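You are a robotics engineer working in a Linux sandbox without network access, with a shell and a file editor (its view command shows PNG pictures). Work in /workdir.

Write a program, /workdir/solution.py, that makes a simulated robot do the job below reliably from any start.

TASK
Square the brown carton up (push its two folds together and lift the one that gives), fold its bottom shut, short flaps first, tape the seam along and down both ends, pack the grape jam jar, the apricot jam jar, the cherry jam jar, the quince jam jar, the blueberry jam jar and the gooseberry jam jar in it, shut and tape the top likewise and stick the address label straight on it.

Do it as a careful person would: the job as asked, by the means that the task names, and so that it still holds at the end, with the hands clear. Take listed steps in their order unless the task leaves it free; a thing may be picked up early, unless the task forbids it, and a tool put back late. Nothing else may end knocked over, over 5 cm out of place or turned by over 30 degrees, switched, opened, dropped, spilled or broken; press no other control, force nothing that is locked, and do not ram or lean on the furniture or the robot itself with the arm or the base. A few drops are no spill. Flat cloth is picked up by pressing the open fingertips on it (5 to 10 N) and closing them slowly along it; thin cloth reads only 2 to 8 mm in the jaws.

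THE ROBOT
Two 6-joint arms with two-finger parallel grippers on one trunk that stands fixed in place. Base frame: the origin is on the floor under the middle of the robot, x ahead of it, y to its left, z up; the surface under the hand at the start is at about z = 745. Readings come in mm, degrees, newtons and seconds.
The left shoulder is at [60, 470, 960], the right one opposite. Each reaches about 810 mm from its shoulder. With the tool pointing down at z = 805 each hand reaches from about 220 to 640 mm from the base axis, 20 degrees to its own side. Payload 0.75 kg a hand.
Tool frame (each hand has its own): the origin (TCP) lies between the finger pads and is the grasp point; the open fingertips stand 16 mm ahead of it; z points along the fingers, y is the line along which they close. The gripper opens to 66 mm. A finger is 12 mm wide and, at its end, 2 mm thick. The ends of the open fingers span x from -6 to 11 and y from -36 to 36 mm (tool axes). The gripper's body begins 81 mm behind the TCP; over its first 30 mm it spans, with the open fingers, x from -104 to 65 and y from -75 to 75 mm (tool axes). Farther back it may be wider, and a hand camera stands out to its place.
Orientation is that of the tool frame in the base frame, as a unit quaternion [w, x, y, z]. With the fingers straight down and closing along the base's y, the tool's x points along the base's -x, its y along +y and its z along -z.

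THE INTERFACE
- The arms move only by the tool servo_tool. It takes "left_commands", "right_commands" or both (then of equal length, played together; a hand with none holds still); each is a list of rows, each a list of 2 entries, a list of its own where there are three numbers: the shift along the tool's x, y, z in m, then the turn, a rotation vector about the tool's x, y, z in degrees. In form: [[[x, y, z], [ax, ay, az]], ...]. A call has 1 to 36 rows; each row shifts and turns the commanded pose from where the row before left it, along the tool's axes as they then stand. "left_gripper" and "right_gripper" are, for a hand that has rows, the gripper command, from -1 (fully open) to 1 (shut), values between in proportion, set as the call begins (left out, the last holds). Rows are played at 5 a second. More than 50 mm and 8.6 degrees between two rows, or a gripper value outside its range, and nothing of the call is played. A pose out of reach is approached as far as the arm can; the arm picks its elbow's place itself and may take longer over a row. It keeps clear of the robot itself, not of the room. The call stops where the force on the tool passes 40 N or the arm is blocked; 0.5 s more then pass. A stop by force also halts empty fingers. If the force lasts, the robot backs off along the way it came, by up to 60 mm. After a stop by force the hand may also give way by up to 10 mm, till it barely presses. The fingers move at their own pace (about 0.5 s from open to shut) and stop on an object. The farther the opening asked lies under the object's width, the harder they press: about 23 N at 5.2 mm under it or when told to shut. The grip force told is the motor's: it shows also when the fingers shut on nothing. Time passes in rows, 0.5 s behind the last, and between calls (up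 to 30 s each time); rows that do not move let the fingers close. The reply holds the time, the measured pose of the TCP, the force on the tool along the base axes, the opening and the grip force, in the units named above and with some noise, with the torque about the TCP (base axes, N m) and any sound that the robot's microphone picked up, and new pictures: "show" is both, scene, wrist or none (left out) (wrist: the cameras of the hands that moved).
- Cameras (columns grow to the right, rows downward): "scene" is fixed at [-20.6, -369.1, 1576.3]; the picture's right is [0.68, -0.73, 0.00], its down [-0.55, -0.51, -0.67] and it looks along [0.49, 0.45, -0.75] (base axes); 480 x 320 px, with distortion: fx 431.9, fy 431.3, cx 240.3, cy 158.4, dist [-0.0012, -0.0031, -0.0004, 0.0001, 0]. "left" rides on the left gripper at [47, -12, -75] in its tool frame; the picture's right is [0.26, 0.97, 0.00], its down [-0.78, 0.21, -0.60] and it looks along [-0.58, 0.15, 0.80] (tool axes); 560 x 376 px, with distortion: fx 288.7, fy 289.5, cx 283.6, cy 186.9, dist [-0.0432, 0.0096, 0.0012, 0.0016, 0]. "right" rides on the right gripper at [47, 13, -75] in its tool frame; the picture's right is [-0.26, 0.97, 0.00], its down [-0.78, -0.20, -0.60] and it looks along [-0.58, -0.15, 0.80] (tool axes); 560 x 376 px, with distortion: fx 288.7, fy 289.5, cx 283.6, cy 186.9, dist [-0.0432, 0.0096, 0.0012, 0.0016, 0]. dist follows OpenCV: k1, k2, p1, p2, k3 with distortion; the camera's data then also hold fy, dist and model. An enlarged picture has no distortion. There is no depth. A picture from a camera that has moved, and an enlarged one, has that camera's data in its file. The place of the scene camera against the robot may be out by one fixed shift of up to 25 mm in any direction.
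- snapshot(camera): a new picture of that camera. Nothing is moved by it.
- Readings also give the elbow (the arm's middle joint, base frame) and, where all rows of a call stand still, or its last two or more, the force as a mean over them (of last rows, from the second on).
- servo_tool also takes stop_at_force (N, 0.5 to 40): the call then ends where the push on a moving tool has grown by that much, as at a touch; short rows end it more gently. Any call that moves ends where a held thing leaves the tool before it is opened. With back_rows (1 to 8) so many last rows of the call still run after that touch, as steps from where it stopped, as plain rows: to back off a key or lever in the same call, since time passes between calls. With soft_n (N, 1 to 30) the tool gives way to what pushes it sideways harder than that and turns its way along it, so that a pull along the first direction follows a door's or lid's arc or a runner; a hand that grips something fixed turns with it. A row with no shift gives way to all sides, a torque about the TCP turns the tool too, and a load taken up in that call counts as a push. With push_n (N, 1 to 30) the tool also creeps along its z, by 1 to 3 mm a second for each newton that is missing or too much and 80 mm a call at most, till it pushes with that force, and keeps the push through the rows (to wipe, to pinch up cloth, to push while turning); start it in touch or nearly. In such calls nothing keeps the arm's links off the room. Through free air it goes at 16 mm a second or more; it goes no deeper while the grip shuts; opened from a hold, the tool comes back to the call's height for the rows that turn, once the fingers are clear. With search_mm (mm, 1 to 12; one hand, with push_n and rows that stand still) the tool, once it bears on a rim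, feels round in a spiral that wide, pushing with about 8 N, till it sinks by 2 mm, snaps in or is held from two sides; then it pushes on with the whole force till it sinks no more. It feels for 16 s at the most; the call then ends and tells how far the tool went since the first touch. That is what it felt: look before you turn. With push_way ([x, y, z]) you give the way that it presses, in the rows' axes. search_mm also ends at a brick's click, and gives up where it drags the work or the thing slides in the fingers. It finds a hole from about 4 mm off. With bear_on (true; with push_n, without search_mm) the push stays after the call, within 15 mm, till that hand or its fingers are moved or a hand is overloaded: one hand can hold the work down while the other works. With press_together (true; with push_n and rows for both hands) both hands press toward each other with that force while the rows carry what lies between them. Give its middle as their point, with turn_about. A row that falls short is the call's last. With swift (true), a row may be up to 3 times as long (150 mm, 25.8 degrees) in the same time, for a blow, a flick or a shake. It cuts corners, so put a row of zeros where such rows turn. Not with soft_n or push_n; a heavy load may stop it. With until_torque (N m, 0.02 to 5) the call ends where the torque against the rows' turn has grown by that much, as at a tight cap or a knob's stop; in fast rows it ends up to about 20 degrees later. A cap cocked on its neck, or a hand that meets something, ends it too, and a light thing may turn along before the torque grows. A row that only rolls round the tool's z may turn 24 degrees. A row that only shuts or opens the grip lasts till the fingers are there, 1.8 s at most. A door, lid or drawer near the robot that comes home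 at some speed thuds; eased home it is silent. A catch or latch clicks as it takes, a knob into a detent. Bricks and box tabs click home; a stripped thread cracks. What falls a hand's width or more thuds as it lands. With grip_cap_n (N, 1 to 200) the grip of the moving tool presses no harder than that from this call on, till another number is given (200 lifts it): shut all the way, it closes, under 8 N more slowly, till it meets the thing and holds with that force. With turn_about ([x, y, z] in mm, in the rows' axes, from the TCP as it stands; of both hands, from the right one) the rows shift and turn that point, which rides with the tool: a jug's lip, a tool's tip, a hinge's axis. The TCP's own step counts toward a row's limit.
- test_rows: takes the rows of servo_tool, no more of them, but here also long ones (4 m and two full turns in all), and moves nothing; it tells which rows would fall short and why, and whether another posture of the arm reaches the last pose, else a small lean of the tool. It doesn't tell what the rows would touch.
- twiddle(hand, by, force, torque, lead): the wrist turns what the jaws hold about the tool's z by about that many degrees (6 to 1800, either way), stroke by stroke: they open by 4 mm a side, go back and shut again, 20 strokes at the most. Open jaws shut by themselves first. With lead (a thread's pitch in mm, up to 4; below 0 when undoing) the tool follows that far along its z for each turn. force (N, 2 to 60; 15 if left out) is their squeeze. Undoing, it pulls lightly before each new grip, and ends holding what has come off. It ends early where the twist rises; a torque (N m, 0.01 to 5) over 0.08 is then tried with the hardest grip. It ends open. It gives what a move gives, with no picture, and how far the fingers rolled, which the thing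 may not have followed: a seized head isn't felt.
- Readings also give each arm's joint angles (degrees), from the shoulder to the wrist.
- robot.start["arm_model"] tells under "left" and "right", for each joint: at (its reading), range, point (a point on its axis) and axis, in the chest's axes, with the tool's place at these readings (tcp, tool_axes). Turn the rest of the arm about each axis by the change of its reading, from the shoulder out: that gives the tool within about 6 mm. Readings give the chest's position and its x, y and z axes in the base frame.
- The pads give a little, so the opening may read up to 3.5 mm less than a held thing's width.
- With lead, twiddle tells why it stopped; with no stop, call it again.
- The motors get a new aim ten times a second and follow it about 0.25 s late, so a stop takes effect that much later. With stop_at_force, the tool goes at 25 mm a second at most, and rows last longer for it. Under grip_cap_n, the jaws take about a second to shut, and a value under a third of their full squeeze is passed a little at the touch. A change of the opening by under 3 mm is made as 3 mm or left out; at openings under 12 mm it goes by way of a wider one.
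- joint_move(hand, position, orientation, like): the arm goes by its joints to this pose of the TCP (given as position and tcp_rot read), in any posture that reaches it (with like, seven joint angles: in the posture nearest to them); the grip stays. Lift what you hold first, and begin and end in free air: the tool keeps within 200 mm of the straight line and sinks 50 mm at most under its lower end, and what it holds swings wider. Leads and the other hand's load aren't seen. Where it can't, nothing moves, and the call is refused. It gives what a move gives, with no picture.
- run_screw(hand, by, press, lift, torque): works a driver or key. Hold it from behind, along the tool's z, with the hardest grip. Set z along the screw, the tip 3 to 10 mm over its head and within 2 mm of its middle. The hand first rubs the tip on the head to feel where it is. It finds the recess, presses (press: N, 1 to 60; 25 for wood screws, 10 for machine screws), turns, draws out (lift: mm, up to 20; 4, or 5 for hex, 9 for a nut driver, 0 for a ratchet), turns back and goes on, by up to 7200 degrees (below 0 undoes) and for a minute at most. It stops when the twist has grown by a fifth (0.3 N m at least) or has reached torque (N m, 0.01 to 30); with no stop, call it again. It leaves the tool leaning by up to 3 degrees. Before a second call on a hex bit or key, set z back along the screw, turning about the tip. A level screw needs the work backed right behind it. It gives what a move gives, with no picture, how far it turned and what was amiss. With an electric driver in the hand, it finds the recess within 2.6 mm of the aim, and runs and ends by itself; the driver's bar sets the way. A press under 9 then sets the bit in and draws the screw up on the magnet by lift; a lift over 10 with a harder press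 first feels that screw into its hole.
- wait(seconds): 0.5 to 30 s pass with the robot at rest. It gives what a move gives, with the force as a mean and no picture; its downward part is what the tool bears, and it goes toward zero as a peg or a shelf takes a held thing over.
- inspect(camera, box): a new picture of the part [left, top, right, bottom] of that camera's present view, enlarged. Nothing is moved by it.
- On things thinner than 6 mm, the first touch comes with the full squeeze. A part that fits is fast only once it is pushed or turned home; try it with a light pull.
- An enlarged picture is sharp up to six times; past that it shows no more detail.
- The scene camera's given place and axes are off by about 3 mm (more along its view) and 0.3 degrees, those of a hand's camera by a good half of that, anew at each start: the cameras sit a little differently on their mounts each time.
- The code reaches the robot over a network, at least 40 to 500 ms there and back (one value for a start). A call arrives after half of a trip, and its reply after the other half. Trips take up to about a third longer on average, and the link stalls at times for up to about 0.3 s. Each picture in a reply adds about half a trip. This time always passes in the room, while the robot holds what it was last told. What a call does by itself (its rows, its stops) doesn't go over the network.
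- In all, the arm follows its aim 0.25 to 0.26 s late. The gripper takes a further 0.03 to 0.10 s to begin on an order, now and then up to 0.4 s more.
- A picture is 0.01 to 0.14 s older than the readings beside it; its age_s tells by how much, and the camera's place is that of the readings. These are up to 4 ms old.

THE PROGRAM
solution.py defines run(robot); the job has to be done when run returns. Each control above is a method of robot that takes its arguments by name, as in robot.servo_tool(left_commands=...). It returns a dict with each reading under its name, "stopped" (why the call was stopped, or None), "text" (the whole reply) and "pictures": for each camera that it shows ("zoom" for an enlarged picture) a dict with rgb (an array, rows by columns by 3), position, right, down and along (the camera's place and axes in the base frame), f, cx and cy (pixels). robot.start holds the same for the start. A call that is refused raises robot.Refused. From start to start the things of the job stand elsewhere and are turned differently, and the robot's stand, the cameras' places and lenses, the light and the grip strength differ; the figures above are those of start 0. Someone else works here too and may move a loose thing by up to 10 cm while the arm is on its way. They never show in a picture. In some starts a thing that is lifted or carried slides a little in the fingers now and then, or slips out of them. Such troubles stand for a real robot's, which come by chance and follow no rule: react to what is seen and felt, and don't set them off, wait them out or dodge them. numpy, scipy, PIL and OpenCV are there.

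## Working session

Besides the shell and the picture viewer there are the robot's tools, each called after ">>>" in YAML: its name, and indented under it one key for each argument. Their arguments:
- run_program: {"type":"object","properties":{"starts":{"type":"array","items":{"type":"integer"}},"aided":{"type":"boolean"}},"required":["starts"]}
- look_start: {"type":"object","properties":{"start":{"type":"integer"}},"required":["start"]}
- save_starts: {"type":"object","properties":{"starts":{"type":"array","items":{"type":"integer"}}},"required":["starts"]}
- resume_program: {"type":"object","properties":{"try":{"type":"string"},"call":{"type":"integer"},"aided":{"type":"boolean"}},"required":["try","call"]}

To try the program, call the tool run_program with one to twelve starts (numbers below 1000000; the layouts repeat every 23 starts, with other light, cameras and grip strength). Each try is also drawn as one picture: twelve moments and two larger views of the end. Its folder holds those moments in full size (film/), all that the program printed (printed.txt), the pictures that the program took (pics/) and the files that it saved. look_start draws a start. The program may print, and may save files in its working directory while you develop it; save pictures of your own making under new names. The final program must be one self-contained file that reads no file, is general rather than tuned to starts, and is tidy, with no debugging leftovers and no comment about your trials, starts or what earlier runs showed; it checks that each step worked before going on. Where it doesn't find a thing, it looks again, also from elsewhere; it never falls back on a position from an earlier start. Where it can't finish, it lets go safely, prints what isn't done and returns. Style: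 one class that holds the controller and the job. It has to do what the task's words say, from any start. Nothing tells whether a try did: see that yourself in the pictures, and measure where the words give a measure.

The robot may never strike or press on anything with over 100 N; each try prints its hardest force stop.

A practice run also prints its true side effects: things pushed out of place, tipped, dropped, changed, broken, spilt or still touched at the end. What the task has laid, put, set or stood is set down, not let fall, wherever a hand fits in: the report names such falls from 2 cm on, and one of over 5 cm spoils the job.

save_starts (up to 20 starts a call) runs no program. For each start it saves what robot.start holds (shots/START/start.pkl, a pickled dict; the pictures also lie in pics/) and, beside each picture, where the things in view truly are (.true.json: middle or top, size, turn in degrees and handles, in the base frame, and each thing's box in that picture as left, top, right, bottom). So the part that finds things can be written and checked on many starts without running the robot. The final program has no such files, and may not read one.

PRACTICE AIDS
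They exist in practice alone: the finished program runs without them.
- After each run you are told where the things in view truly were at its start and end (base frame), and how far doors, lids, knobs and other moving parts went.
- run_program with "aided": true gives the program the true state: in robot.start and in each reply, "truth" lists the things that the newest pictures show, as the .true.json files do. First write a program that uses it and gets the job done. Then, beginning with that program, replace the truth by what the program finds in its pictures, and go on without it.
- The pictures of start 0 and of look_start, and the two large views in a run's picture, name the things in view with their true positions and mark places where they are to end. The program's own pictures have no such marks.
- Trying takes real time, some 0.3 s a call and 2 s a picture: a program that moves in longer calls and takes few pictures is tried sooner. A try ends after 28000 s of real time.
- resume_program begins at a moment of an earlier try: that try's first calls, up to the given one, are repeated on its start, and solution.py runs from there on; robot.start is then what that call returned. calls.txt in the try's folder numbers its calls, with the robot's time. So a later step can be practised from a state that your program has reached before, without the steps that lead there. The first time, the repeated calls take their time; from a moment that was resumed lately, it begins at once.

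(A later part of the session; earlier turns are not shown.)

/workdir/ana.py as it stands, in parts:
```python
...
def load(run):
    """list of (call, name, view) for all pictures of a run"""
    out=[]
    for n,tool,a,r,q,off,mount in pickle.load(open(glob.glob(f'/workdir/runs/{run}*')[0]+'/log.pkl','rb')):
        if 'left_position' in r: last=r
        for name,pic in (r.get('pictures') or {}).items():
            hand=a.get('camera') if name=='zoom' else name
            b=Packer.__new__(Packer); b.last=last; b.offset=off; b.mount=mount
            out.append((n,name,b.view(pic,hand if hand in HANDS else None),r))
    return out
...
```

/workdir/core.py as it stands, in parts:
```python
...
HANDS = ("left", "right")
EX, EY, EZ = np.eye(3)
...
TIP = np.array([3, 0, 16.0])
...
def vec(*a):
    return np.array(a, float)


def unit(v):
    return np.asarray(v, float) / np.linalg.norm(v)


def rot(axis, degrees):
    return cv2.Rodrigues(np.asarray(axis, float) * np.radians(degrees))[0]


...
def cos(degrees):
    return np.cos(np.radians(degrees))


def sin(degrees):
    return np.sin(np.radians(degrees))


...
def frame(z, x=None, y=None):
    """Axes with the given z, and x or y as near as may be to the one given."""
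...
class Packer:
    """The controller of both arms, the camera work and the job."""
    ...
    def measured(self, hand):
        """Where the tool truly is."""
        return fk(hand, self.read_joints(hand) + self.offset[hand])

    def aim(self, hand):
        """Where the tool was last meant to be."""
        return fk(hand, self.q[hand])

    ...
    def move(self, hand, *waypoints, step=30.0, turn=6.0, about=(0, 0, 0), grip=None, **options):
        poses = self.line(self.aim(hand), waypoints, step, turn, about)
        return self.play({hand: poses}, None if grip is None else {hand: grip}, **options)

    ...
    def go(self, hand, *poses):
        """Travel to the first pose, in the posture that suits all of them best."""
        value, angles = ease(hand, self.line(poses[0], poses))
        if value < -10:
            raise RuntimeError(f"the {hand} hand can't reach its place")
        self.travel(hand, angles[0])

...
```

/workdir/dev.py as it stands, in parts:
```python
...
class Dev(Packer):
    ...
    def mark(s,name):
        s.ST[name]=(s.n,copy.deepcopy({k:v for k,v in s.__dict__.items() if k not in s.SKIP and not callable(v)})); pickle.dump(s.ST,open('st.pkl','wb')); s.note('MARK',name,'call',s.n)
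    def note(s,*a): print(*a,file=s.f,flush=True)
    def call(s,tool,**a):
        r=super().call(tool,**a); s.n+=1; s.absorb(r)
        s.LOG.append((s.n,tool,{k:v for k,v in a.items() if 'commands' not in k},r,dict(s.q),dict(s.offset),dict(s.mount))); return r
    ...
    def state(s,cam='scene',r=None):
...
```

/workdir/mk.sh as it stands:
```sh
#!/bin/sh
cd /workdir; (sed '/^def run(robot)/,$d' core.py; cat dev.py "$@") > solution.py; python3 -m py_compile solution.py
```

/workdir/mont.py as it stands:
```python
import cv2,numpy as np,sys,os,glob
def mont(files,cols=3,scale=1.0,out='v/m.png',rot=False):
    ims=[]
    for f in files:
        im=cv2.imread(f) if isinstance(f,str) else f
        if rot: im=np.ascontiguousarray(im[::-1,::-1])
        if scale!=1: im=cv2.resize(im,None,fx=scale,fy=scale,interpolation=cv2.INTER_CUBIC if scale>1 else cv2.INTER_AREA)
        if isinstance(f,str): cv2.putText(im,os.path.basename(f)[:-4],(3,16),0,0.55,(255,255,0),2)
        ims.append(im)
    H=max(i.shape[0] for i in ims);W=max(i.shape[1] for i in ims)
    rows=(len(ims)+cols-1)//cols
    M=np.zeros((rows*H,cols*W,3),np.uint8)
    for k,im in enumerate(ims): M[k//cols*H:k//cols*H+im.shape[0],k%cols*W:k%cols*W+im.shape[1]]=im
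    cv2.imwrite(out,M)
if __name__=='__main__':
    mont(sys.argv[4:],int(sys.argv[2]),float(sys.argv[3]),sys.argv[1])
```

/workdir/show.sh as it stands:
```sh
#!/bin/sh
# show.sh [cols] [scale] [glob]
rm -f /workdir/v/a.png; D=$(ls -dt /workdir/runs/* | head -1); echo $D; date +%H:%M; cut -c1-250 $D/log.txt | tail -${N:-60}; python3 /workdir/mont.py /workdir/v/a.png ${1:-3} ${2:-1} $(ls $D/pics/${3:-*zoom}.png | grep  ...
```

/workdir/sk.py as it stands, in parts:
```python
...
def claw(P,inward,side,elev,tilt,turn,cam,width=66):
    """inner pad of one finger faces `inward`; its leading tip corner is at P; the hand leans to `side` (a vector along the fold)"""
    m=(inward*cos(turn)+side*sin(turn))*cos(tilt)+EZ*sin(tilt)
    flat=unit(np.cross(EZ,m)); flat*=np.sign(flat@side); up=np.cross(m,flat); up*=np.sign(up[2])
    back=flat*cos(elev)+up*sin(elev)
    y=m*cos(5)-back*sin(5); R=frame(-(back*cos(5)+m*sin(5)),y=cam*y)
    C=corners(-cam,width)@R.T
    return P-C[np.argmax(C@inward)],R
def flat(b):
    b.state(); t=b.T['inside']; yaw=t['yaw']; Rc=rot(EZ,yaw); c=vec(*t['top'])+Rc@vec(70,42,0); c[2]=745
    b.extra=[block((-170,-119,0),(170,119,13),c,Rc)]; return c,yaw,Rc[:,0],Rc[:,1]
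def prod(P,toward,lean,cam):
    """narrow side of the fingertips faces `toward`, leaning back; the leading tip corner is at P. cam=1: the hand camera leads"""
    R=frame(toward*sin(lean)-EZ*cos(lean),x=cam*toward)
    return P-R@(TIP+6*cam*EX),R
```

>>> resume_program:
  try: "026_start4"
  call: 14
  aided: true

```text
start 4: the program ran to its end; ended at 39 s after 8 calls; force stops 0; side effects: jam carton front bottom is still touched; picture: runs/034_start4/film.png
truly, at the start (base frame, mm): grape jam jar middle [544.0, 383.0, 783.0], turned 126.0 degrees; brown carton inside top [317.0, -5.0, 818.0], turned 0.0 degrees; apricot jam jar middle [503.0, 463.0, 783.0], turned 104.0 degrees; cherry jam jar middle [467.0, 342.0, 783.0], turned 138.0 degrees; quince jam jar middle [425.0, 422.0, 783.0], turned 113.0 degrees; blueberry jam jar middle [389.0, 301.0, 783.0], turned 118.0 degrees; gooseberry jam jar middle [347.0, 381.0, 783.0], turned 130.0 degrees; address label middle [443.0, -176.0, 820.0], turned -87.0 degrees; brown carton left wall middle [286.0, 37.0, 753.0], turned to 2.0 degrees (shut 90.0, open 0.0); brown carton left bottom flap middle [287.0, -43.0, 753.0], turned to 0.0 degrees (shut 90.0, open 0.0); brown carton left top flap middle [286.0, 116.0, 753.0], turned to 0.0 degrees (shut 90.0, open 0.0); brown carton front bottom flap middle [317.0, -47.0, 747.0], turned to 0.0 degrees (shut 90.0, open 0.0); brown carton front top flap middle [316.0, 121.0, 747.0], turned to 0.0 degrees (shut 90.0, open 0.0); brown carton back wall middle [456.0, 38.0, 756.0], turned to 178.0 degrees (shut 90.0, open 0.0); brown carton back bottom flap middle [457.0, -46.0, 756.0], turned to 0.0 degrees (shut 90.0, open 0.0); brown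 carton back top flap middle [456.0, 121.0, 756.0], turned to 0.0 degrees (shut 90.0, open 0.0)
truly, at the end (base frame, mm): brown carton middle [317.0, 51.0, 747.0], turned -4.0 degrees; grape jam jar middle [544.0, 383.0, 783.0], turned 126.0 degrees; brown carton inside top [314.0, 9.0, 819.0], turned -4.0 degrees; apricot jam jar middle [503.0, 463.0, 783.0], turned 104.0 degrees; cherry jam jar middle [467.0, 342.0, 783.0], turned 138.0 degrees; quince jam jar middle [425.0, 422.0, 783.0], turned 113.0 degrees; blueberry jam jar middle [389.0, 301.0, 783.0], turned 118.0 degrees; gooseberry jam jar middle [347.0, 381.0, 783.0], turned 130.0 degrees; address label middle [443.0, -176.0, 820.0], turned -87.0 degrees; brown carton front bottom flap middle [312.0, -32.0, 747.0], turned to -0.0 degrees (shut 90.0, open 0.0); brown carton left bottom flap middle [282.0, -27.0, 753.0], turned to 0.0 degrees (shut 90.0, open 0.0); brown carton back wall middle [456.0, 43.0, 756.0], turned to 178.0 degrees (shut 90.0, open 0.0); brown carton right top flap middle [491.0, 121.0, 749.0], turned to -0.0 degrees (shut 90.0, open 0.0); brown carton right bottom flap middle [481.0, -39.0, 749.0], turned to -0.0 degrees (shut 90.0, open 0.0); brown carton back top flap middle [462.0, 126.0, 756.0], turned to 0.0 degrees (shut 90.0, open 0.0); brown carton left wall middle [287.0, 53.0, 753.0], turned to 2.0 degrees (shut 90.0, open 0.0)
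truly, parts that move: brown carton left wall turns from 90 (shut) to 0 (open) degrees: 2 at the start, 2 to 2 on the way, 2 at the end; brown carton left bottom flap turns from 90 (shut) to 0 (open) degrees: 0 at the start, 0 to 0 on the way, 0 at the end; brown carton left top flap turns from 90 (shut) to 0 (open) degrees: 0 at the start, 0 to 0 on the way, 0 at the end; brown carton front bottom flap turns from 90 (shut) to 0 (open) degrees: 0 at the start, 0 to 0 on the way, -0 at the end; brown carton front top flap turns from 90 (shut) to 0 (open) degrees: 0 at the start, 0 to 0 on the way, 0 at the end; brown carton back wall turns from 90 (shut) to 0 (open) degrees: 178 at the start, 178 to 178 on the way, 178 at the end; brown carton back bottom flap turns from 90 (shut) to 0 (open) degrees: 0 at the start, 0 to 0 on the way, 0 at the end; brown carton back top flap turns from 90 (shut) to 0 (open) degrees: 0 at the start, 0 to 0 on the way, 0 at the end
EXC
```

```bash
cd /workdir && ./show.sh 4 0.6 '*scene' | sed 's/ inside.*tNone//'
```

```text
/workdir/runs/034_start4
02:10
   STATE  carton:[317, 37, 747] y0.0 t0 lw=2
16 swing t26 |r [321 -94 797] e[-1 2 -3] r[0 0 0] F[5 9 -5] w0
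17 swing t29 |l [539 46 813] e[2 2 6] r[0 -1 0] F[-15 8 4] w66
18 play t31 |r [321 -95 775] e[-1 1 -1] r[0 0 1] F[0 1 -1] w36
19 play t33 |r [321 -95 764] e[-1 1 0] r[0 0 0] F[0 0 -2] w36
20 play t35 |r [322 -81 763] e[0 0 0] r[0 0 0] F[-2 -3 0] w36
21 play t38 |r [322 -81 758] e[0 0 -2] r[0 0 0] F[0 -2 7] w36
   STATE  carton:[317, 51, 747] y-4.0 t0 lw=2
pin z [ 0.4  0.  -2.1]
   STATE  carton:[317, 51, 747] y-4.0 t0 lw=2
MARK b call 22
UNREACH left 10 12 [535.1  42.8 768.6] [ 29.6  68.5  41.4  49.2  64.4 104.2] [ 29.6  68.9  41.2  49.3  64.3 104. ]
Traceback (most recent call last):
  File "solution.py", line 631, in run
    try: job(b)
         ~~~^^^
  File "solution.py", line 719, in job
    b.move('left',f(B+8*ex+20*EZ),f(B+8*ex+3*EZ),step=4)
    ~~~~~~^^^^^^^^^^^^^^^^^^^^^^^^^^^^^^^^^^^^^^^^^^^^^^
  File "solution.py", line 353, in move
    return self.play({hand: poses}, None if grip is None else {hand: grip}, **options)
           ~~~~~~~~~^^^^^^^^^^^^^^^^^^^^^^^^^^^^^^^^^^^^^^^^^^^^^^^^^^^^^^^^^^^^^^^^^^
  File "solution.py", line 594, in play
    r=super().play(paths,*a,**k); s.rep('play',paths,r,{h:v[-1] if v else s.aim(h) for h,v in paths.items()}); return r
  File "solution.py", line 321, in play
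    raise RuntimeError(f"the {hand} hand can't reach its place")
RuntimeError: the left hand can't reach its place
```

```bash
cd /workdir && ls runs/034*/pics; python3 - <<'E'
from PIL import Image
import glob
f=sorted(glob.glob('/workdir/runs/034*/pics/*right.png'))[-1]
im=Image.open(f); im.crop((140,120,420,320)).resize((980,700),Image.LANCZOS).save('/workdir/v/a.png')
E
```

```text
020_scene.json
020_scene.png
028_right.json
028_right.png
029_scene.json
029_scene.png
```

View /workdir/v/a.png

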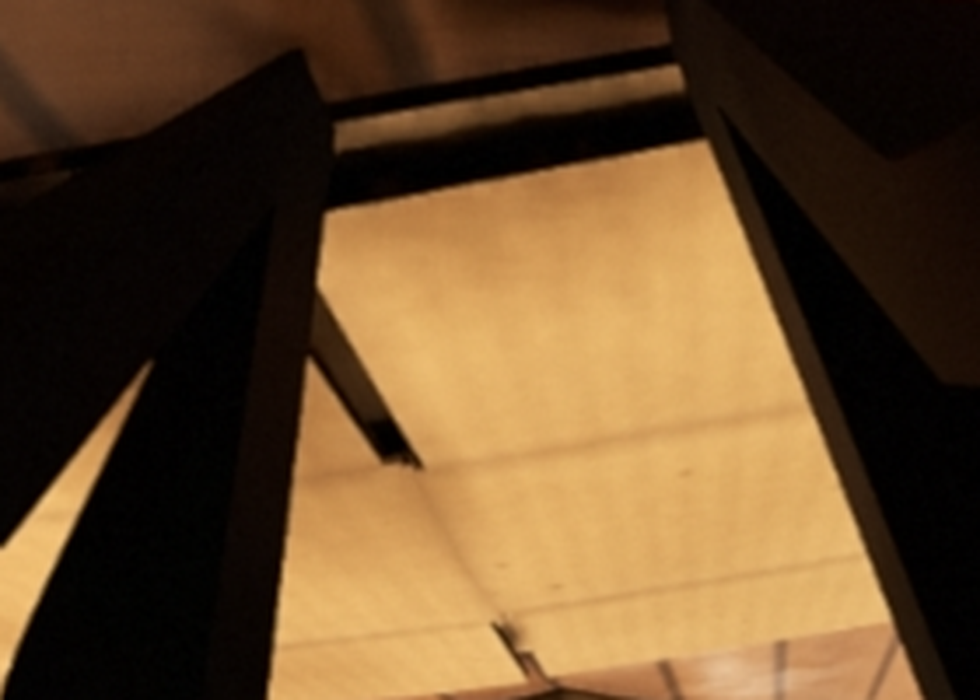

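```bash
cd /workdir && cat > e17.py <<'E'
RESUME=('026_start4','a')
def job(b):
    b.push={h:np.r_[0,0,0,TIP] for h in HANDS}; dz,dr=-3.2*EZ,-3.7*EZ
    c,yaw,ex,ey=flat(b); b.fixed=b.fixed[:5]
    def thin(P,toward,lean):
        R=frame(toward*sin(lean)-EZ*cos(lean),x=-ex); return P-R@TIP-2*R[:,1]*np.sign(R[:,1]@toward),R
    for kind,lean,w in (('prod',10,0),('prod',16,0),('thin',27,0),('thin',40,0)):
        c,yaw,ex,ey=flat(b); A=c-170*ex; b.note('####',kind,lean)
        g=lambda y,z:(prod(A+125*ex-y*ey+z*EZ+dr,ey,lean,-1) if kind=='prod' else thin(A+125*ex-y*ey+z*EZ+dr,ey,lean))
        b.go('right',g(130,45),g(110,0)); b.move('right',g(130,20),grip=w); b.move('right',g(130,9),step=3)
        for y,z in ((116,9),(116,6),(116,4),(116,1),(116,-3)):
            Packer.move(b,'right',g(y,z),step=2); b.call('snapshot',camera='right'); t=b.T['inside']; t2=b.T.get('front bottom flap')
            e=b.measured('right')[0]-b.aim('right')[0]
            b.note(f'y {e@ey-y:.1f} z {z+e[2]:.1f} Fz',b.last['right_ft_force'][2],'flat',(vec(*t2['centre'])-c)@ey+84,t['yaw'])
        b.move('right',g(116,10),g(135,10),g(135,45),step=8)
E
./mk.sh sk.py e17.py
```

```text
(no output)
```

>>> resume_program:
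  try: "026_start4"
  call: 14
  aided: true

```text
start 4: the program ran to its end; ended at 122 s after 63 calls; force stops 0; side effects: none; picture: runs/035_start4/film.png
truly, at the start (base frame, mm): grape jam jar middle [544.0, 383.0, 783.0], turned 126.0 degrees; brown carton inside top [317.0, -5.0, 818.0], turned 0.0 degrees; apricot jam jar middle [503.0, 463.0, 783.0], turned 104.0 degrees; cherry jam jar middle [467.0, 342.0, 783.0], turned 138.0 degrees; quince jam jar middle [425.0, 422.0, 783.0], turned 113.0 degrees; blueberry jam jar middle [389.0, 301.0, 783.0], turned 118.0 degrees; gooseberry jam jar middle [347.0, 381.0, 783.0], turned 130.0 degrees; address label middle [443.0, -176.0, 820.0], turned -87.0 degrees; brown carton left wall middle [286.0, 37.0, 753.0], turned to 2.0 degrees (shut 90.0, open 0.0); brown carton left bottom flap middle [287.0, -43.0, 753.0], turned to 0.0 degrees (shut 90.0, open 0.0); brown carton left top flap middle [286.0, 116.0, 753.0], turned to 0.0 degrees (shut 90.0, open 0.0); brown carton front bottom flap middle [317.0, -47.0, 747.0], turned to 0.0 degrees (shut 90.0, open 0.0); brown carton front top flap middle [316.0, 121.0, 747.0], turned to 0.0 degrees (shut 90.0, open 0.0); brown carton back wall middle [456.0, 38.0, 756.0], turned to 178.0 degrees (shut 90.0, open 0.0); brown carton back bottom flap middle [457.0, -46.0, 756.0], turned to 0.0 degrees (shut 90.0, open 0.0); brown carton back top flap middle [456.0, 121.0, 756.0], turned to 0.0 degrees (shut 90.0, open 0.0)
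truly, at the end (base frame, mm): brown carton middle [318.0, 59.0, 747.0], turned -5.0 degrees; grape jam jar middle [544.0, 383.0, 783.0], turned 126.0 degrees; brown carton inside top [314.0, 17.0, 819.0], turned -5.0 degrees; apricot jam jar middle [503.0, 463.0, 783.0], turned 104.0 degrees; cherry jam jar middle [467.0, 342.0, 783.0], turned 138.0 degrees; quince jam jar middle [425.0, 422.0, 783.0], turned 113.0 degrees; blueberry jam jar middle [389.0, 301.0, 783.0], turned 118.0 degrees; gooseberry jam jar middle [347.0, 381.0, 783.0], turned 130.0 degrees; address label middle [443.0, -176.0, 820.0], turned -87.0 degrees; brown carton front bottom flap middle [310.0, -24.0, 747.0], turned to -0.0 degrees (shut 90.0, open 0.0); brown carton left bottom flap middle [280.0, -18.0, 753.0], turned to 0.2 degrees (shut 90.0, open 0.0); brown carton back bottom flap middle [449.0, -38.0, 756.0], turned to 0.0 degrees (shut 90.0, open 0.0); label feeder middle [469.0, -175.0, 782.0], turned -87.0 degrees; brown carton left wall middle [288.0, 62.0, 753.0], turned to 2.0 degrees (shut 90.0, open 0.0); brown carton back wall middle [457.0, 46.0, 756.0], turned to 178.0 degrees (shut 90.0, open 0.0); brown carton front top flap middle [326.0, 143.0, 747.0], turned to 0.0 degrees (shut 90.0, open 0.0)
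truly, parts that move: brown carton left wall turns from 90 (shut) to 0 (open) degrees: 2 at the start, 2 to 2 on the way, 2 at the end; brown carton left bottom flap turns from 90 (shut) to 0 (open) degrees: 0 at the start, 0 to 0.2 on the way, 0.2 at the end; brown carton left top flap turns from 90 (shut) to 0 (open) degrees: 0 at the start, 0 to 0 on the way, 0 at the end; brown carton front bottom flap turns from 90 (shut) to 0 (open) degrees: 0 at the start, 0 to 0 on the way, -0 at the end; brown carton front top flap turns from 90 (shut) to 0 (open) degrees: 0 at the start, 0 to 0 on the way, 0 at the end; brown carton back wall turns from 90 (shut) to 0 (open) degrees: 178 at the start, 178 to 178 on the way, 178 at the end; brown carton back bottom flap turns from 90 (shut) to 0 (open) degrees: 0 at the start, 0 to 0 on the way, 0 at the end; brown carton back top flap turns from 90 (shut) to 0 (open) degrees: 0 at the start, 0 to 0 on the way, 0 at the end
```

```bash
cd /workdir && D=$(ls -dt runs/* | head -1); grep -v -e play -e swing $D/log.txt | cut -c1-120
```

```text
   STATE  carton:[317, 37, 747] y0.0 t0 inside:[317, -5, 818] y0.0 tNone lw=2
   STATE  carton:[317, 37, 747] y0.0 t0 inside:[317, -5, 818] y0.0 tNone lw=2
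#### prod 10
y -116.1 z 9.9 Fz 0.0 flat 6.0 -1.0
y -117.0 z 5.8 Fz -0.8 flat 6.0 -1.0
y -116.4 z 5.1 Fz 0.1 flat 7.0 -2.0
y -116.3 z 2.0 Fz 0.1 flat 7.0 -2.0
y -115.8 z 2.4 Fz 3.2 flat 8.0 -1.0
   STATE  carton:[317, 44, 747] y-1.0 t0 lw=2
#### prod 16
y -114.8 z 10.2 Fz -0.9 flat 7.917916332496276 -1.0
y -115.8 z 7.4 Fz -0.9 flat 8.917764027652666 -1.0
y -115.9 z 5.1 Fz 0.1 flat 8.917764027652666 -1.0
y -115.3 z 2.8 Fz 0.1 flat 8.917764027652666 -1.0
y -114.7 z 2.4 Fz 2.7 flat 8.917764027652666 -1.0
   STATE  carton:[317, 53, 747] y-4.0 t0 lw=2
#### thin 27
y -114.7 z 9.5 Fz -0.1 flat 8.917764027652666 -1.0
y -114.6 z 6.0 Fz -0.9 flat 8.917764027652666 -1.0
y -115.5 z 3.4 Fz -1.4 flat 8.917764027652666 -1.0
y -114.4 z 3.5 Fz 0.6 flat 8.917764027652666 -1.0
y -112.9 z 3.0 Fz 6.6 flat 9.917611722809056 -1.0
   STATE  carton:[317, 53, 747] y-4.0 t0 inside:[314, 11, 819] y-4.0 tNone lw=2
#### thin 40
y -115.4 z 9.4 Fz 0.4 flat 5.808668295669833 -5.0
y -116.2 z 5.7 Fz -0.4 flat 5.808668295669833 -5.0
y -115.5 z 4.5 Fz 1.1 flat 5.808668295669833 -5.0
y -114.9 z 3.8 Fz -0.7 flat 5.808668295669833 -5.0
y -113.4 z 3.2 Fz 4.5 flat 6.806232345929658 -5.0
```

```bash
cd /workdir && cat > e16.py <<'E'
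RESUME=('034_start4','b')
def job(b):
    dz,dr=-3.2*EZ,-3.7*EZ
    c,yaw,ex,ey=flat(b); B=c+170*ex
    f=lambda P,tilt=16:claw(P+dz+20*ey,-ex,ey,50,tilt,-3,1)
    b.move('left',f(B+8*ex+20*EZ),f(B+8*ex+3*EZ),step=4)
    def arc(th,over=0,low=0): return c+(30+140*cos(th)-over+low*-cos(th))*ex+(3.5+(140-low)*sin(th))*EZ
    b.state(r=b.move('left',f(arc(0,6)),step=3,pushes={'left':-3*ex}))
    for th in (6,12,20): b.state(r=b.move('left',f(arc(th,4,2)),step=4,show='both'))
    for t0,t1 in ((25,45),(50,70),(75,90),(95,105)): b.state(r=b.move('left',*[f(arc(th,0,8),16+th/4) for th in range(t0,t1+1,5)],step=12,show='both'))
    b.state(r=b.move('left',*[f(arc(th,0,8),16+th/4) for th in range(100,54,-5)],f(arc(55,-20,-20),30),step=15,pushes={'left':0*ex},show='both'))
    b.mark('c')
E
./mk.sh sk.py e16.py
```

```text
(no output)
```

>>> resume_program:
  try: "034_start4"
  call: 22
  aided: true

```text
start 4: the program ran to its end; ended at 72 s after 11 calls; force stops 0; side effects: none; picture: runs/036_start4/film.png
truly, at the start (base frame, mm): grape jam jar middle [544.0, 383.0, 783.0], turned 126.0 degrees; brown carton inside top [317.0, -5.0, 818.0], turned 0.0 degrees; apricot jam jar middle [503.0, 463.0, 783.0], turned 104.0 degrees; cherry jam jar middle [467.0, 342.0, 783.0], turned 138.0 degrees; quince jam jar middle [425.0, 422.0, 783.0], turned 113.0 degrees; blueberry jam jar middle [389.0, 301.0, 783.0], turned 118.0 degrees; gooseberry jam jar middle [347.0, 381.0, 783.0], turned 130.0 degrees; address label middle [443.0, -176.0, 820.0], turned -87.0 degrees; brown carton left wall middle [286.0, 37.0, 753.0], turned to 2.0 degrees (shut 90.0, open 0.0); brown carton left bottom flap middle [287.0, -43.0, 753.0], turned to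 0.0 degrees (shut 90.0, open 0.0); brown carton left top flap middle [286.0, 116.0, 753.0], turned to 0.0 degrees (shut 90.0, open 0.0); brown carton front bottom flap middle [317.0, -47.0, 747.0], turned to 0.0 degrees (shut 90.0, open 0.0); brown carton front top flap middle [316.0, 121.0, 747.0], turned to 0.0 degrees (shut 90.0, open 0.0); brown carton back wall middle [456.0, 38.0, 756.0], turned to 178.0 degrees (shut 90.0, open 0.0); brown carton back bottom flap middle [457.0, -46.0, 756.0], turned to 0.0 degrees (shut 90.0, open 0.0); brown carton back top flap middle [456.0, 121.0, 756.0], turned to 0.0 degrees (shut 90.0, open 0.0)
truly, at the end (base frame, mm): brown carton middle [309.0, 86.0, 747.0], turned -19.0 degrees; grape jam jar middle [544.0, 383.0, 783.0], turned 126.0 degrees; brown carton inside top [295.0, 46.0, 818.0], turned -19.0 degrees; apricot jam jar middle [503.0, 463.0, 783.0], turned 104.0 degrees; cherry jam jar middle [467.0, 342.0, 783.0], turned 138.0 degrees; quince jam jar middle [425.0, 422.0, 783.0], turned 113.0 degrees; blueberry jam jar middle [389.0, 301.0, 783.0], turned 118.0 degrees; gooseberry jam jar middle [347.0, 381.0, 783.0], turned 130.0 degrees; address label middle [443.0, -176.0, 820.0], turned -87.0 degrees; brown carton front bottom flap middle [282.0, 6.0, 747.0], turned to 0.1 degrees (shut 90.0, open 0.0); brown carton back bottom flap middle [414.0, -39.0, 755.0], turned to 0.1 degrees (shut 90.0, open 0.0); brown carton left bottom flap middle [255.0, 20.0, 753.0], turned to 0.2 degrees (shut 90.0, open 0.0); brown carton right bottom flap middle [444.0, -45.0, 749.0], turned to 0.3 degrees (shut 90.0, open 0.0); brown carton back wall middle [441.0, 40.0, 756.0], turned to 178.0 degrees (shut 90.0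, open 0.0); brown carton left wall middle [281.0, 95.0, 753.0], turned to 2.0 degrees (shut 90.0, open 0.0); label feeder middle [469.0, -175.0, 782.0], turned -87.0 degrees
truly, parts that move: brown carton left wall turns from 90 (shut) to 0 (open) degrees: 2 at the start, 2 to 2.7 on the way, 2 at the end; brown carton left bottom flap turns from 90 (shut) to 0 (open) degrees: 0 at the start, -0.2 to 0.2 on the way, 0.2 at the end; brown carton left top flap turns from 90 (shut) to 0 (open) degrees: 0 at the start, 0 to 0 on the way, 0 at the end; brown carton front bottom flap turns from 90 (shut) to 0 (open) degrees: 0 at the start, 0 to 0.7 on the way, 0.1 at the end; brown carton front top flap turns from 90 (shut) to 0 (open) degrees: 0 at the start, 0 to 0 on the way, 0 at the end; brown carton back wall turns from 90 (shut) to 0 (open) degrees: 178 at the start, 173.7 to 178 on the way, 178 at the end; brown carton back bottom flap turns from 90 (shut) to 0 (open) degrees: 0 at the start, 0 to 0.9 on the way, 0.1 at the end; brown carton back top flap turns from 90 (shut) to 0 (open) degrees: 0 at the start, -0.3 to 0 on the way, -0.3 at the end
```

```bash
cd /workdir && ./show.sh 4 0.6 '*scene' | sed 's/ inside.*tNone//'
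```

```text
/workdir/runs/036_start4
02:14
   STATE  carton:[317, 51, 747] y-4.0 t0 lw=2
24 play t43 |l [538 60 769] e[2 0 3] r[0 0 0] F[0 1 0] w66
25 play t46 |l [528 67 764] e[6 6 -2] r[0 0 1] F[-2 4 -2] w66
   STATE  carton:[313, 52, 747] y-2.0 t0 lw=2.7
26 play t48 |l [526 68 778] e[4 7 -3] r[0 0 1] F[4 1 -2] w66
   STATE  carton:[311, 52, 751] y-2.0 t2 kw=173.8
27 play t51 |l [524 69 789] e[5 7 -5] r[0 0 1] F[9 -3 -4] w66
   STATE  carton:[310, 51, 761] y-1.0 t7 kw=173.7 rw=6.3
28 play t54 |l [517 68 808] e[3 6 -5] r[0 0 1] F[7 -1 -4] w66
   STATE  carton:[302, 50, 776] y0.0 t13 kw=177.4 rw=2.6
29 play t57 |l [495 71 864] e[9 7 -1] r[0 -1 1] F[14 -5 -2] w66
   STATE  carton:[278, 35, 815] y5.0 t31 kbf=0.9 kw=178 fbf=0.7 rw=2
30 play t60 |l [488 98 911] e[47 31 13] r[-1 -4 6] F[21 0 3] w66
   STATE  carton:[280, 45, 829] y10.0 t32 kw=178 fbf=0.6 rw=2
31 play t62 |l [486 118 929] e[87 48 21] r[-2 -8 9] F[-9 6 0] w66 STOP stopped in row 4 (left hand): the arm was blocked (hand on something outside); the commanded pose is now the measured one [stops so far: 1]
   STATE  carton:[284, 52, 833] y14.0 t36 kbf=0.9 kw=178 fbf=0.7 rw=2
32 play t65 |l [481 126 944] e[114 54 39] r[-3 -11 12] F[-1 1 -1] w66 STOP stopped in row 10 (left hand): the arm was blocked (hand on something outside); the commanded pose is now the measured one [stops so far: 2]
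   STATE  carton:[284, 56, 837] y16.0 t37 kbf=0.9 kw=178 fbf=0.7 rw=2
33 play t71 |l [508 58 923] e[2 -5 19] r[-1 -2 0] F[-2 1 -1] w66 [stops so far: 2]
   STATE  carton:[309, 86, 747] y-19.0 t0 lw=2
MARK c call 33
```

```bash
cd /workdir && cat > t4.py <<'E'
from ana import *
L=[x for x in load('035') if x[1]=='right']
ims=[]
for k in (0,4,10,14):
    n,name,v,r=L[k]
    b=Packer.__new__(Packer)
    ims.append(cv2.resize(v['rgb'][100:330,130:430,::-1],None,fx=2,fy=2,interpolation=cv2.INTER_CUBIC))
g=lambda im:(255*(im/255)**0.6).astype(np.uint8)
cv2.imwrite('v/a.png',g(np.vstack([np.hstack(ims[:2]),np.hstack(ims[2:])])))
E
python3 t4.py
```

```text
Traceback (most recent call last):
  File "/workdir/t4.py", line 2, in <module>
    L=[x for x in load('035') if x[1]=='right']
                  ~~~~^^^^^^^
  File "/workdir/ana.py", line 12, in load
    b=Packer.__new__(Packer); b.last=last; b.offset=off; b.mount=mount
                                     ^^^^
UnboundLocalError: cannot access local variable 'last' where it is not associated with a value
```

View /workdir/v/a.png

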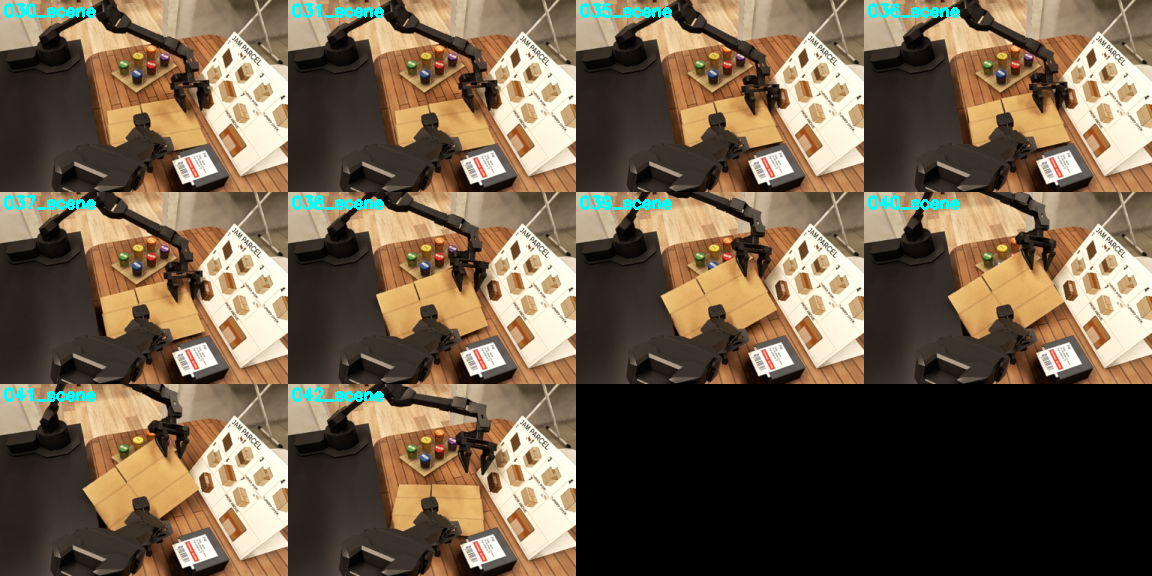

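```bash
cd /workdir && sed -i "s/    out=\[\]/    out=[]; last=None/; s/        for name,pic in (r.get('pictures') or {}).items():/        for name,pic in (r.get('pictures') or {}).items() if last else ():/" ana.py && python3 t4.py
```

```text
(no output)
```

View /workdir/v/a.png

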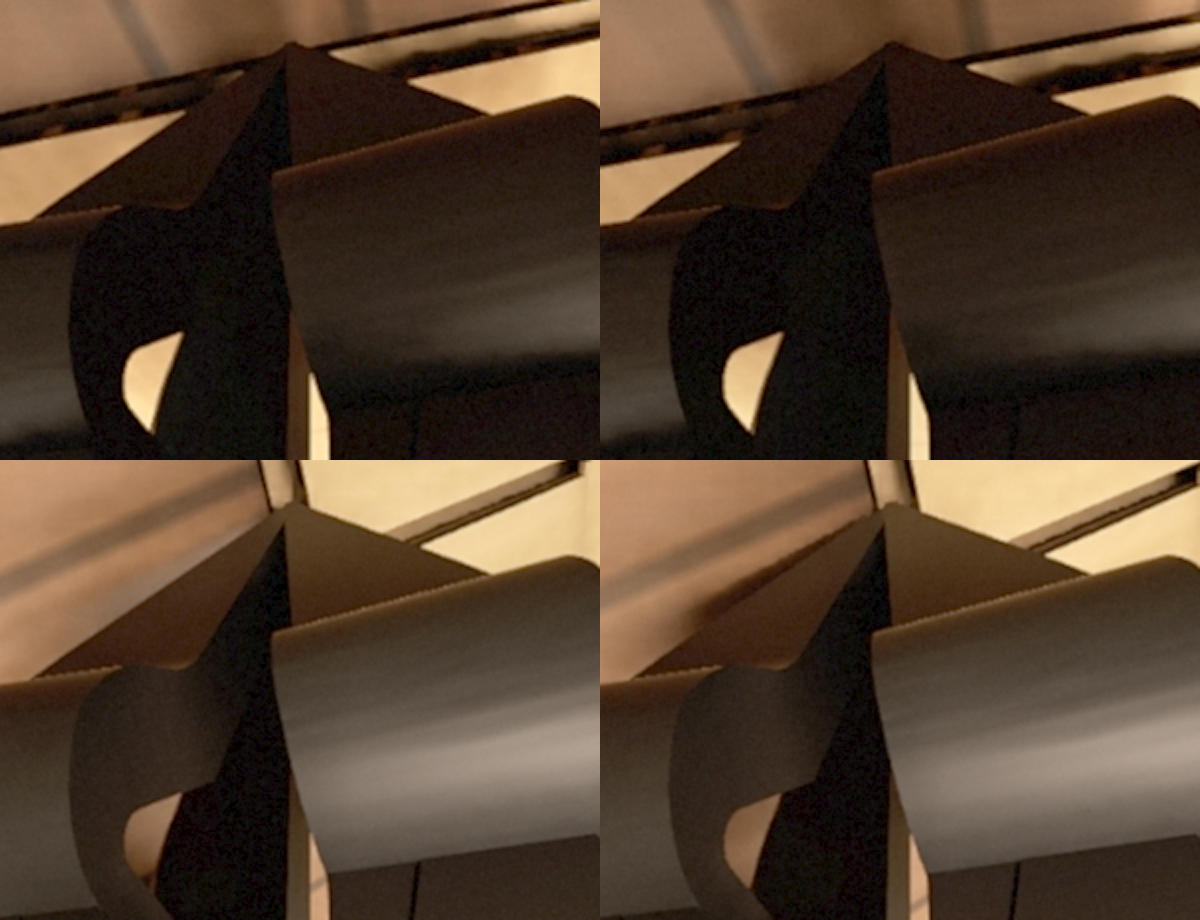

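```bash
cd /workdir && cat >> dev.py <<'E'
WALLS=('front','right','back','left')
def cmodel(A,R,th):
    """per wall: middle, way, inner normal. R columns: u (A to D), w (to the top), n"""
    u,w,n=R.T; s=u*cos(th)+n*sin(th); P=[A,A+200*u,A+200*u+140*s,A+140*s,A]; out={}
    for k,name in enumerate(WALLS):
        d=unit(P[k+1]-P[k]); m=np.cross(d,w); out[name]=((P[k]+P[k+1])/2-1.75*m,d,m,P[k],P[k+1])
    return out
def cfit(b,cams=('scene',),say=True,r=None):
    T={}
    for cam in ([None] if r else [])+list(cams if not r else ()):
        for t in (r if cam is None else b.call('snapshot',camera=cam)).get('truth') or []: T[t['name'].replace('brown carton ','')]=t
    fl={n:t for n,t in T.items() if n.endswith('flap')}
    def res(x):
        R=rot(x[3:6],1); M=cmodel(x[:3],R,x[6]); o=[]
        for n,t in T.items():
            if n=='brown carton': o+=list(M['front'][0]-t['centre'])
            elif n.endswith('wall'): o+=list(M[n.split()[0]][0]-t['centre'])+list(30*(-R[:,1]-t['axis']))+[2*((180-x[6] if n[0]=='b' else x[6])-t['now'])]
            elif n in fl:
                c,d,m,_,_=M[n.split()[0]]; sg=1 if 'top' in n else -1; h=48.5 if n[0] in 'fb' else 44.5; pv=c+sg*h*R[:,1]
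                o+=list(pv-t['pivot'])+list(0.5*(pv+35.5*(sg*R[:,1]*cos(t['now'])+m*sin(t['now']))-t['centre']))+list(30*(sg*d-t['axis']))
        return np.array(o)
    if len(res(np.zeros(7)))<12: b.note('   FIT few',list(T)); return getattr(b,'fit',None)
    s=min((least_squares(res,np.r_[300,0,750,v,th]) for v in ([0,0,0],[-90,0,0],[90,0,0],[0,0,100]) for th in(10,80)),key=lambda s:s.cost)
    R=rot(s.x[3:6],1); b.fit=s.x[:3],R,s.x[6]; b.flaps={**getattr(b,'flaps',{}),**{n:t['now'] for n,t in fl.items()}}
    if say: b.note('   FIT A',s.x[:3].round(1),'u',(np.degrees([np.arctan2(R[1,0],R[0,0]),np.arcsin(R[2,0])])).round(1),'w',R[:,1].round(2).tolist(),f'th {s.x[6]:.1f} rms {np.sqrt(np.mean(s.fun**2)):.1f}',' '.join(f"{n[0] if n[0]!='b' else 'k'}{n.split()[1][0]}={t['now']:.0f}" for n,t in sorted(fl.items()) if abs(t['now'])>0.9),[(n,t.get('centre')) for n,t in T.items() if 'tape' in n and 'gun' not in n] or '')
    return b.fit
E
cat >> sk.py <<'E'
def thin(P,toward,lean,x):
    R=frame(toward*sin(lean)-EZ*cos(lean),x=x); return P-R@TIP-1.6*R[:,1]*np.sign(R[:,1]@toward),R
E
cat > e17.py <<'E'
RESUME=('026_start4','a')
def job(b):
    b.push={h:np.r_[0,0,0,TIP] for h in HANDS}; dz,dr=-3.2*EZ,-3.7*EZ
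    c,yaw,ex,ey=flat(b); b.fixed=b.fixed[:5]; A=c-170*ex; B=c+170*ex
    g=lambda y,z:thin(A+120*ex-y*ey+z*EZ+dr,ey,30,-ex)
    f=lambda P,tilt=16:claw(P+dz+10*ey,-ex,ey,50,tilt,-3,1)
    b.go('right',g(135,45),g(110,0)); b.go('left',f(B+10*ex+45*EZ),f(B))
    b.move('right',g(135,20),grip=0)
    for y,z in ((135,-3),(135,9),(122,9),(116,9),(116,6),(116,3),(116,-2)):
        Packer.move(b,'right',g(y,z),step=2); e=b.measured('right')[0]-b.aim('right')[0]
        b.note(f'y {e@ey-y:.1f} z {z+e[2]:.1f} Fz',b.last['right_ft_force'][2]); cfit(b)
    b.move('right',g(116,0),pushes={'right':-6*EZ+2*ey}); A,R,_=cfit(b); ex=R[:,0]; c=A+170*ex; c[2]=745; B=c+170*ex; b.mark('b')
    b.move('left',f(B+10*ex+20*EZ),f(B+10*ex+3*EZ),step=4)
    def arc(th,over=0,low=0): return c+(30+140*cos(th)-over+low*-cos(th))*ex+(3.5+(140-low)*sin(th))*EZ
    cfit(b,r=b.move('left',f(arc(0,4)),step=3,pushes={'left':-2*ex},show='scene'))
    for th in (6,12,20,30): cfit(b,r=b.move('left',f(arc(th,4,2)),step=4,show='both'))
    if b.fit[2]<15: return
    for t0,t1 in ((35,45),(50,70),(75,90),(95,105)): cfit(b,r=b.move('left',*[f(arc(th,0,8),16+th/4) for th in range(t0,t1+1,5)],step=12,show='both'))
    cfit(b,r=b.move('left',*[f(arc(th,0,8),16+th/4) for th in range(100,54,-5)],f(arc(55,-20,-20),30),step=15,pushes={'left':0*ex},show='both'))
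    b.mark('c')
E
./mk.sh sk.py e17.py
```

```text
(no output)
```

>>> resume_program:
  try: "026_start4"
  call: 14
  aided: true

```text
start 4: the program ran to its end; ended at 73 s after 26 calls; force stops 0; side effects: jam carton right is still touched; jam carton back bottom is still touched; jam carton front bottom is still touched; picture: runs/037_start4/film.png
truly, at the start (base frame, mm): grape jam jar middle [544.0, 383.0, 783.0], turned 126.0 degrees; brown carton inside top [317.0, -5.0, 818.0], turned 0.0 degrees; apricot jam jar middle [503.0, 463.0, 783.0], turned 104.0 degrees; cherry jam jar middle [467.0, 342.0, 783.0], turned 138.0 degrees; quince jam jar middle [425.0, 422.0, 783.0], turned 113.0 degrees; blueberry jam jar middle [389.0, 301.0, 783.0], turned 118.0 degrees; gooseberry jam jar middle [347.0, 381.0, 783.0], turned 130.0 degrees; address label middle [443.0, -176.0, 820.0], turned -87.0 degrees; brown carton left wall middle [286.0, 37.0, 753.0], turned to 2.0 degrees (shut 90.0, open 0.0); brown carton left bottom flap middle [287.0, -43.0, 753.0], turned to 0.0 degrees (shut 90.0, open 0.0); brown carton left top flap middle [286.0, 116.0, 753.0], turned to 0.0 degrees (shut 90.0, open 0.0); brown carton front bottom flap middle [317.0, -47.0, 747.0], turned to 0.0 degrees (shut 90.0, open 0.0); brown carton front top flap middle [316.0, 121.0, 747.0], turned to 0.0 degrees (shut 90.0, open 0.0); brown carton back wall middle [456.0, 38.0, 756.0], turned to 178.0 degrees (shut 90.0, open 0.0); brown carton back bottom flap middle [457.0, -46.0, 756.0], turned to 0.0 degrees (shut 90.0, open 0.0); brown carton back top flap middle [456.0, 121.0, 756.0], turned to 0.0 degrees (shut 90.0, open 0.0)
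truly, at the end (base frame, mm): brown carton middle [296.0, 38.0, 795.0], turned 3.0 degrees; grape jam jar middle [544.0, 383.0, 783.0], turned 126.0 degrees; brown carton inside top [297.0, -28.0, 846.0], turned 3.0 degrees; apricot jam jar middle [503.0, 463.0, 783.0], turned 104.0 degrees; cherry jam jar middle [467.0, 342.0, 783.0], turned 138.0 degrees; quince jam jar middle [425.0, 422.0, 783.0], turned 113.0 degrees; blueberry jam jar middle [389.0, 301.0, 783.0], turned 118.0 degrees; gooseberry jam jar middle [347.0, 381.0, 783.0], turned 130.0 degrees; address label middle [443.0, -176.0, 820.0], turned -87.0 degrees; brown carton right wall middle [466.0, 44.0, 809.0], turned to 4.9 degrees (shut 90.0, open 0.0); brown carton front bottom flap middle [302.0, -40.0, 764.0], turned to -0.2 degrees (shut 90.0, open 0.0); brown carton right top flap middle [460.0, 119.0, 838.0], turned to -0.0 degrees (shut 90.0, open 0.0); brown carton back wall middle [435.0, 39.0, 817.0], turned to 175.1 degrees (shut 90.0, open 0.0); brown carton left bottom flap middle [271.0, -42.0, 773.0], turned to 0.7 degrees (shut 90.0, open 0.0); brown carton back top flap middle [429.0, 117.0, 847.0], turned to 0.0 degrees (shut 90.0, open 0.0); brown carton right bottom flap middle [471.0, -30.0, 780.0], turned to -0.0 degrees (shut 90.0, open 0.0)
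truly, parts that move: brown carton left wall turns from 90 (shut) to 0 (open) degrees: 2 at the start, 2 to 2.6 on the way, 2.6 at the end; brown carton left bottom flap turns from 90 (shut) to 0 (open) degrees: 0 at the start, 0 to 0.9 on the way, 0.7 at the end; brown carton left top flap turns from 90 (shut) to 0 (open) degrees: 0 at the start, 0 to 0 on the way, 0 at the end; brown carton front bottom flap turns from 90 (shut) to 0 (open) degrees: 0 at the start, -0.2 to 0 on the way, -0.2 at the end; brown carton front top flap turns from 90 (shut) to 0 (open) degrees: 0 at the start, 0 to 0 on the way, 0 at the end; brown carton back wall turns from 90 (shut) to 0 (open) degrees: 178 at the start, 170.2 to 178 on the way, 175.1 at the end; brown carton back bottom flap turns from 90 (shut) to 0 (open) degrees: 0 at the start, 0 to 0 on the way, 0 at the end; brown carton back top flap turns from 90 (shut) to 0 (open) degrees: 0 at the start, 0 to 0 on the way, 0 at the end
```

```bash
cd /workdir && ./show.sh 4 0.6 '*scene' | sed 's/ inside.*tNone//'
```

```text
/workdir/runs/037_start4
02:17
   STATE  carton:[317, 37, 747] y0.0 t0 lw=2
16 swing t25 |r [339 -106 795] e[-1 1 -4] r[0 1 0] F[6 8 -6] w0
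17 swing t28 |l [538 53 813] e[1 2 6] r[0 -1 0] F[-15 8 3] w66
18 play t30 |r [340 -107 774] e[0 0 0] r[0 0 0] F[-1 -1 -1] w0
19 play t34 |r [340 -106 754] e[0 2 3] r[0 0 0] F[-1 -1 2] w0
y -133.1 z -0.0 Fz 2.2
   FIT A [216.5  36.4 748.6] u [0.3 0. ] w [-0.01, 1.0, -0.0] th 2.1 rms 0.2  
21 play t37 |r [339 -108 761] e[-1 0 -2] r[0 0 0] F[4 4 -4] w0
y -135.4 z 6.9 Fz -4.1
   FIT A [216.5  36.4 748.6] u [0.3 0. ] w [-0.01, 1.0, -0.0] th 2.1 rms 0.2  
23 play t41 |r [341 -93 764] e[1 1 1] r[0 0 0] F[2 2 2] w0
y -120.5 z 9.9 Fz 1.6
   FIT A [216.5  36.8 748.6] u [0.3 0. ] w [-0.0, 1.0, -0.0] th 2.1 rms 0.2  
25 play t43 |r [339 -89 763] e[-1 0 0] r[0 0 0] F[-2 -3 0] w0
y -116.4 z 8.9 Fz -0.3
   FIT A [216.2  44.6 748.6] u [-1.3  0. ] w [0.02, 1.0, -0.0] th 2.1 rms 0.2  
27 play t46 |r [339 -89 759] e[-1 -1 -1] r[0 0 0] F[-2 0 0] w0
y -116.9 z 4.7 Fz -0.1
   FIT A [216.2  44.6 748.6] u [-1.3  0. ] w [0.02, 1.0, -0.0] th 2.1 rms 0.2  
29 play t49 |r [340 -87 759] e[0 1 1] r[0 0 0] F[-1 0 1] w0
y -114.7 z 4.4 Fz 1.0
   FIT A [216.2  44.6 748.6] u [-1.3  0. ] w [0.02, 1.0, -0.0] th 2.1 rms 0.2  
31 play t51 |r [341 -86 757] e[1 3 5] r[0 0 0] F[0 1 4] w0
y -113.2 z 2.9 Fz 3.8
   FIT A [217.5  45.9 748.6] u [-1.2  0. ] w [0.02, 1.0, -0.0] th 2.1 rms 0.3  
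33 play t54 |r [341 -86 758] e[1 3 3] r[0 0 0] F[3 1 4] w0
   FIT A [217.4  46.  748.6] u [-1.2  0.1] w [0.02, 1.0, -0.0] th 2.1 rms 0.3  
MARK b call 34
35 play t58 |l [539 54 770] e[2 1 4] r[0 0 0] F[-11 7 2] w66
36 play t61 |l [529 60 763] e[5 6 -4] r[0 0 0] F[14 -6 -4] w66
   FIT A [214.4  44.9 749. ] u [-0.5 -0.1] w [0.01, 1.0, -0.0] th 2.7 rms 0.2  
37 play t64 |l [526 61 775] e[5 7 -6] r[0 0 1] F[-2 4 -2] w66
   FIT A [212.6  44.  749.5] u [0.2 0. ] w [-0.0, 1.0, 0.01] th 7.5 rms 0.2  
38 play t66 |l [525 60 791] e[6 6 -4] r[0 0 1] F[1 1 -3] w66
   FIT A [211.8  43.2 758.9] u [0.4 0.1] w [-0.01, 1.0, 0.08] th 9.5 rms 0.2  
39 play t70 |l [520 63 808] e[6 9 -6] r[0 0 1] F[0 4 -4] w66
   FIT A [207.4  39.5 773.7] u [2.1 0. ] w [-0.04, 0.98, 0.21] th 9.8 rms 0.2  
40 play t73 |l [509 60 832] e[6 6 -3] r[0 0 1] F[3 0 -2] w66
   FIT A [196.5  32.  791.5] u [2.9 2.9] w [-0.07, 0.93, 0.36] th 4.9 rms 0.2  
```

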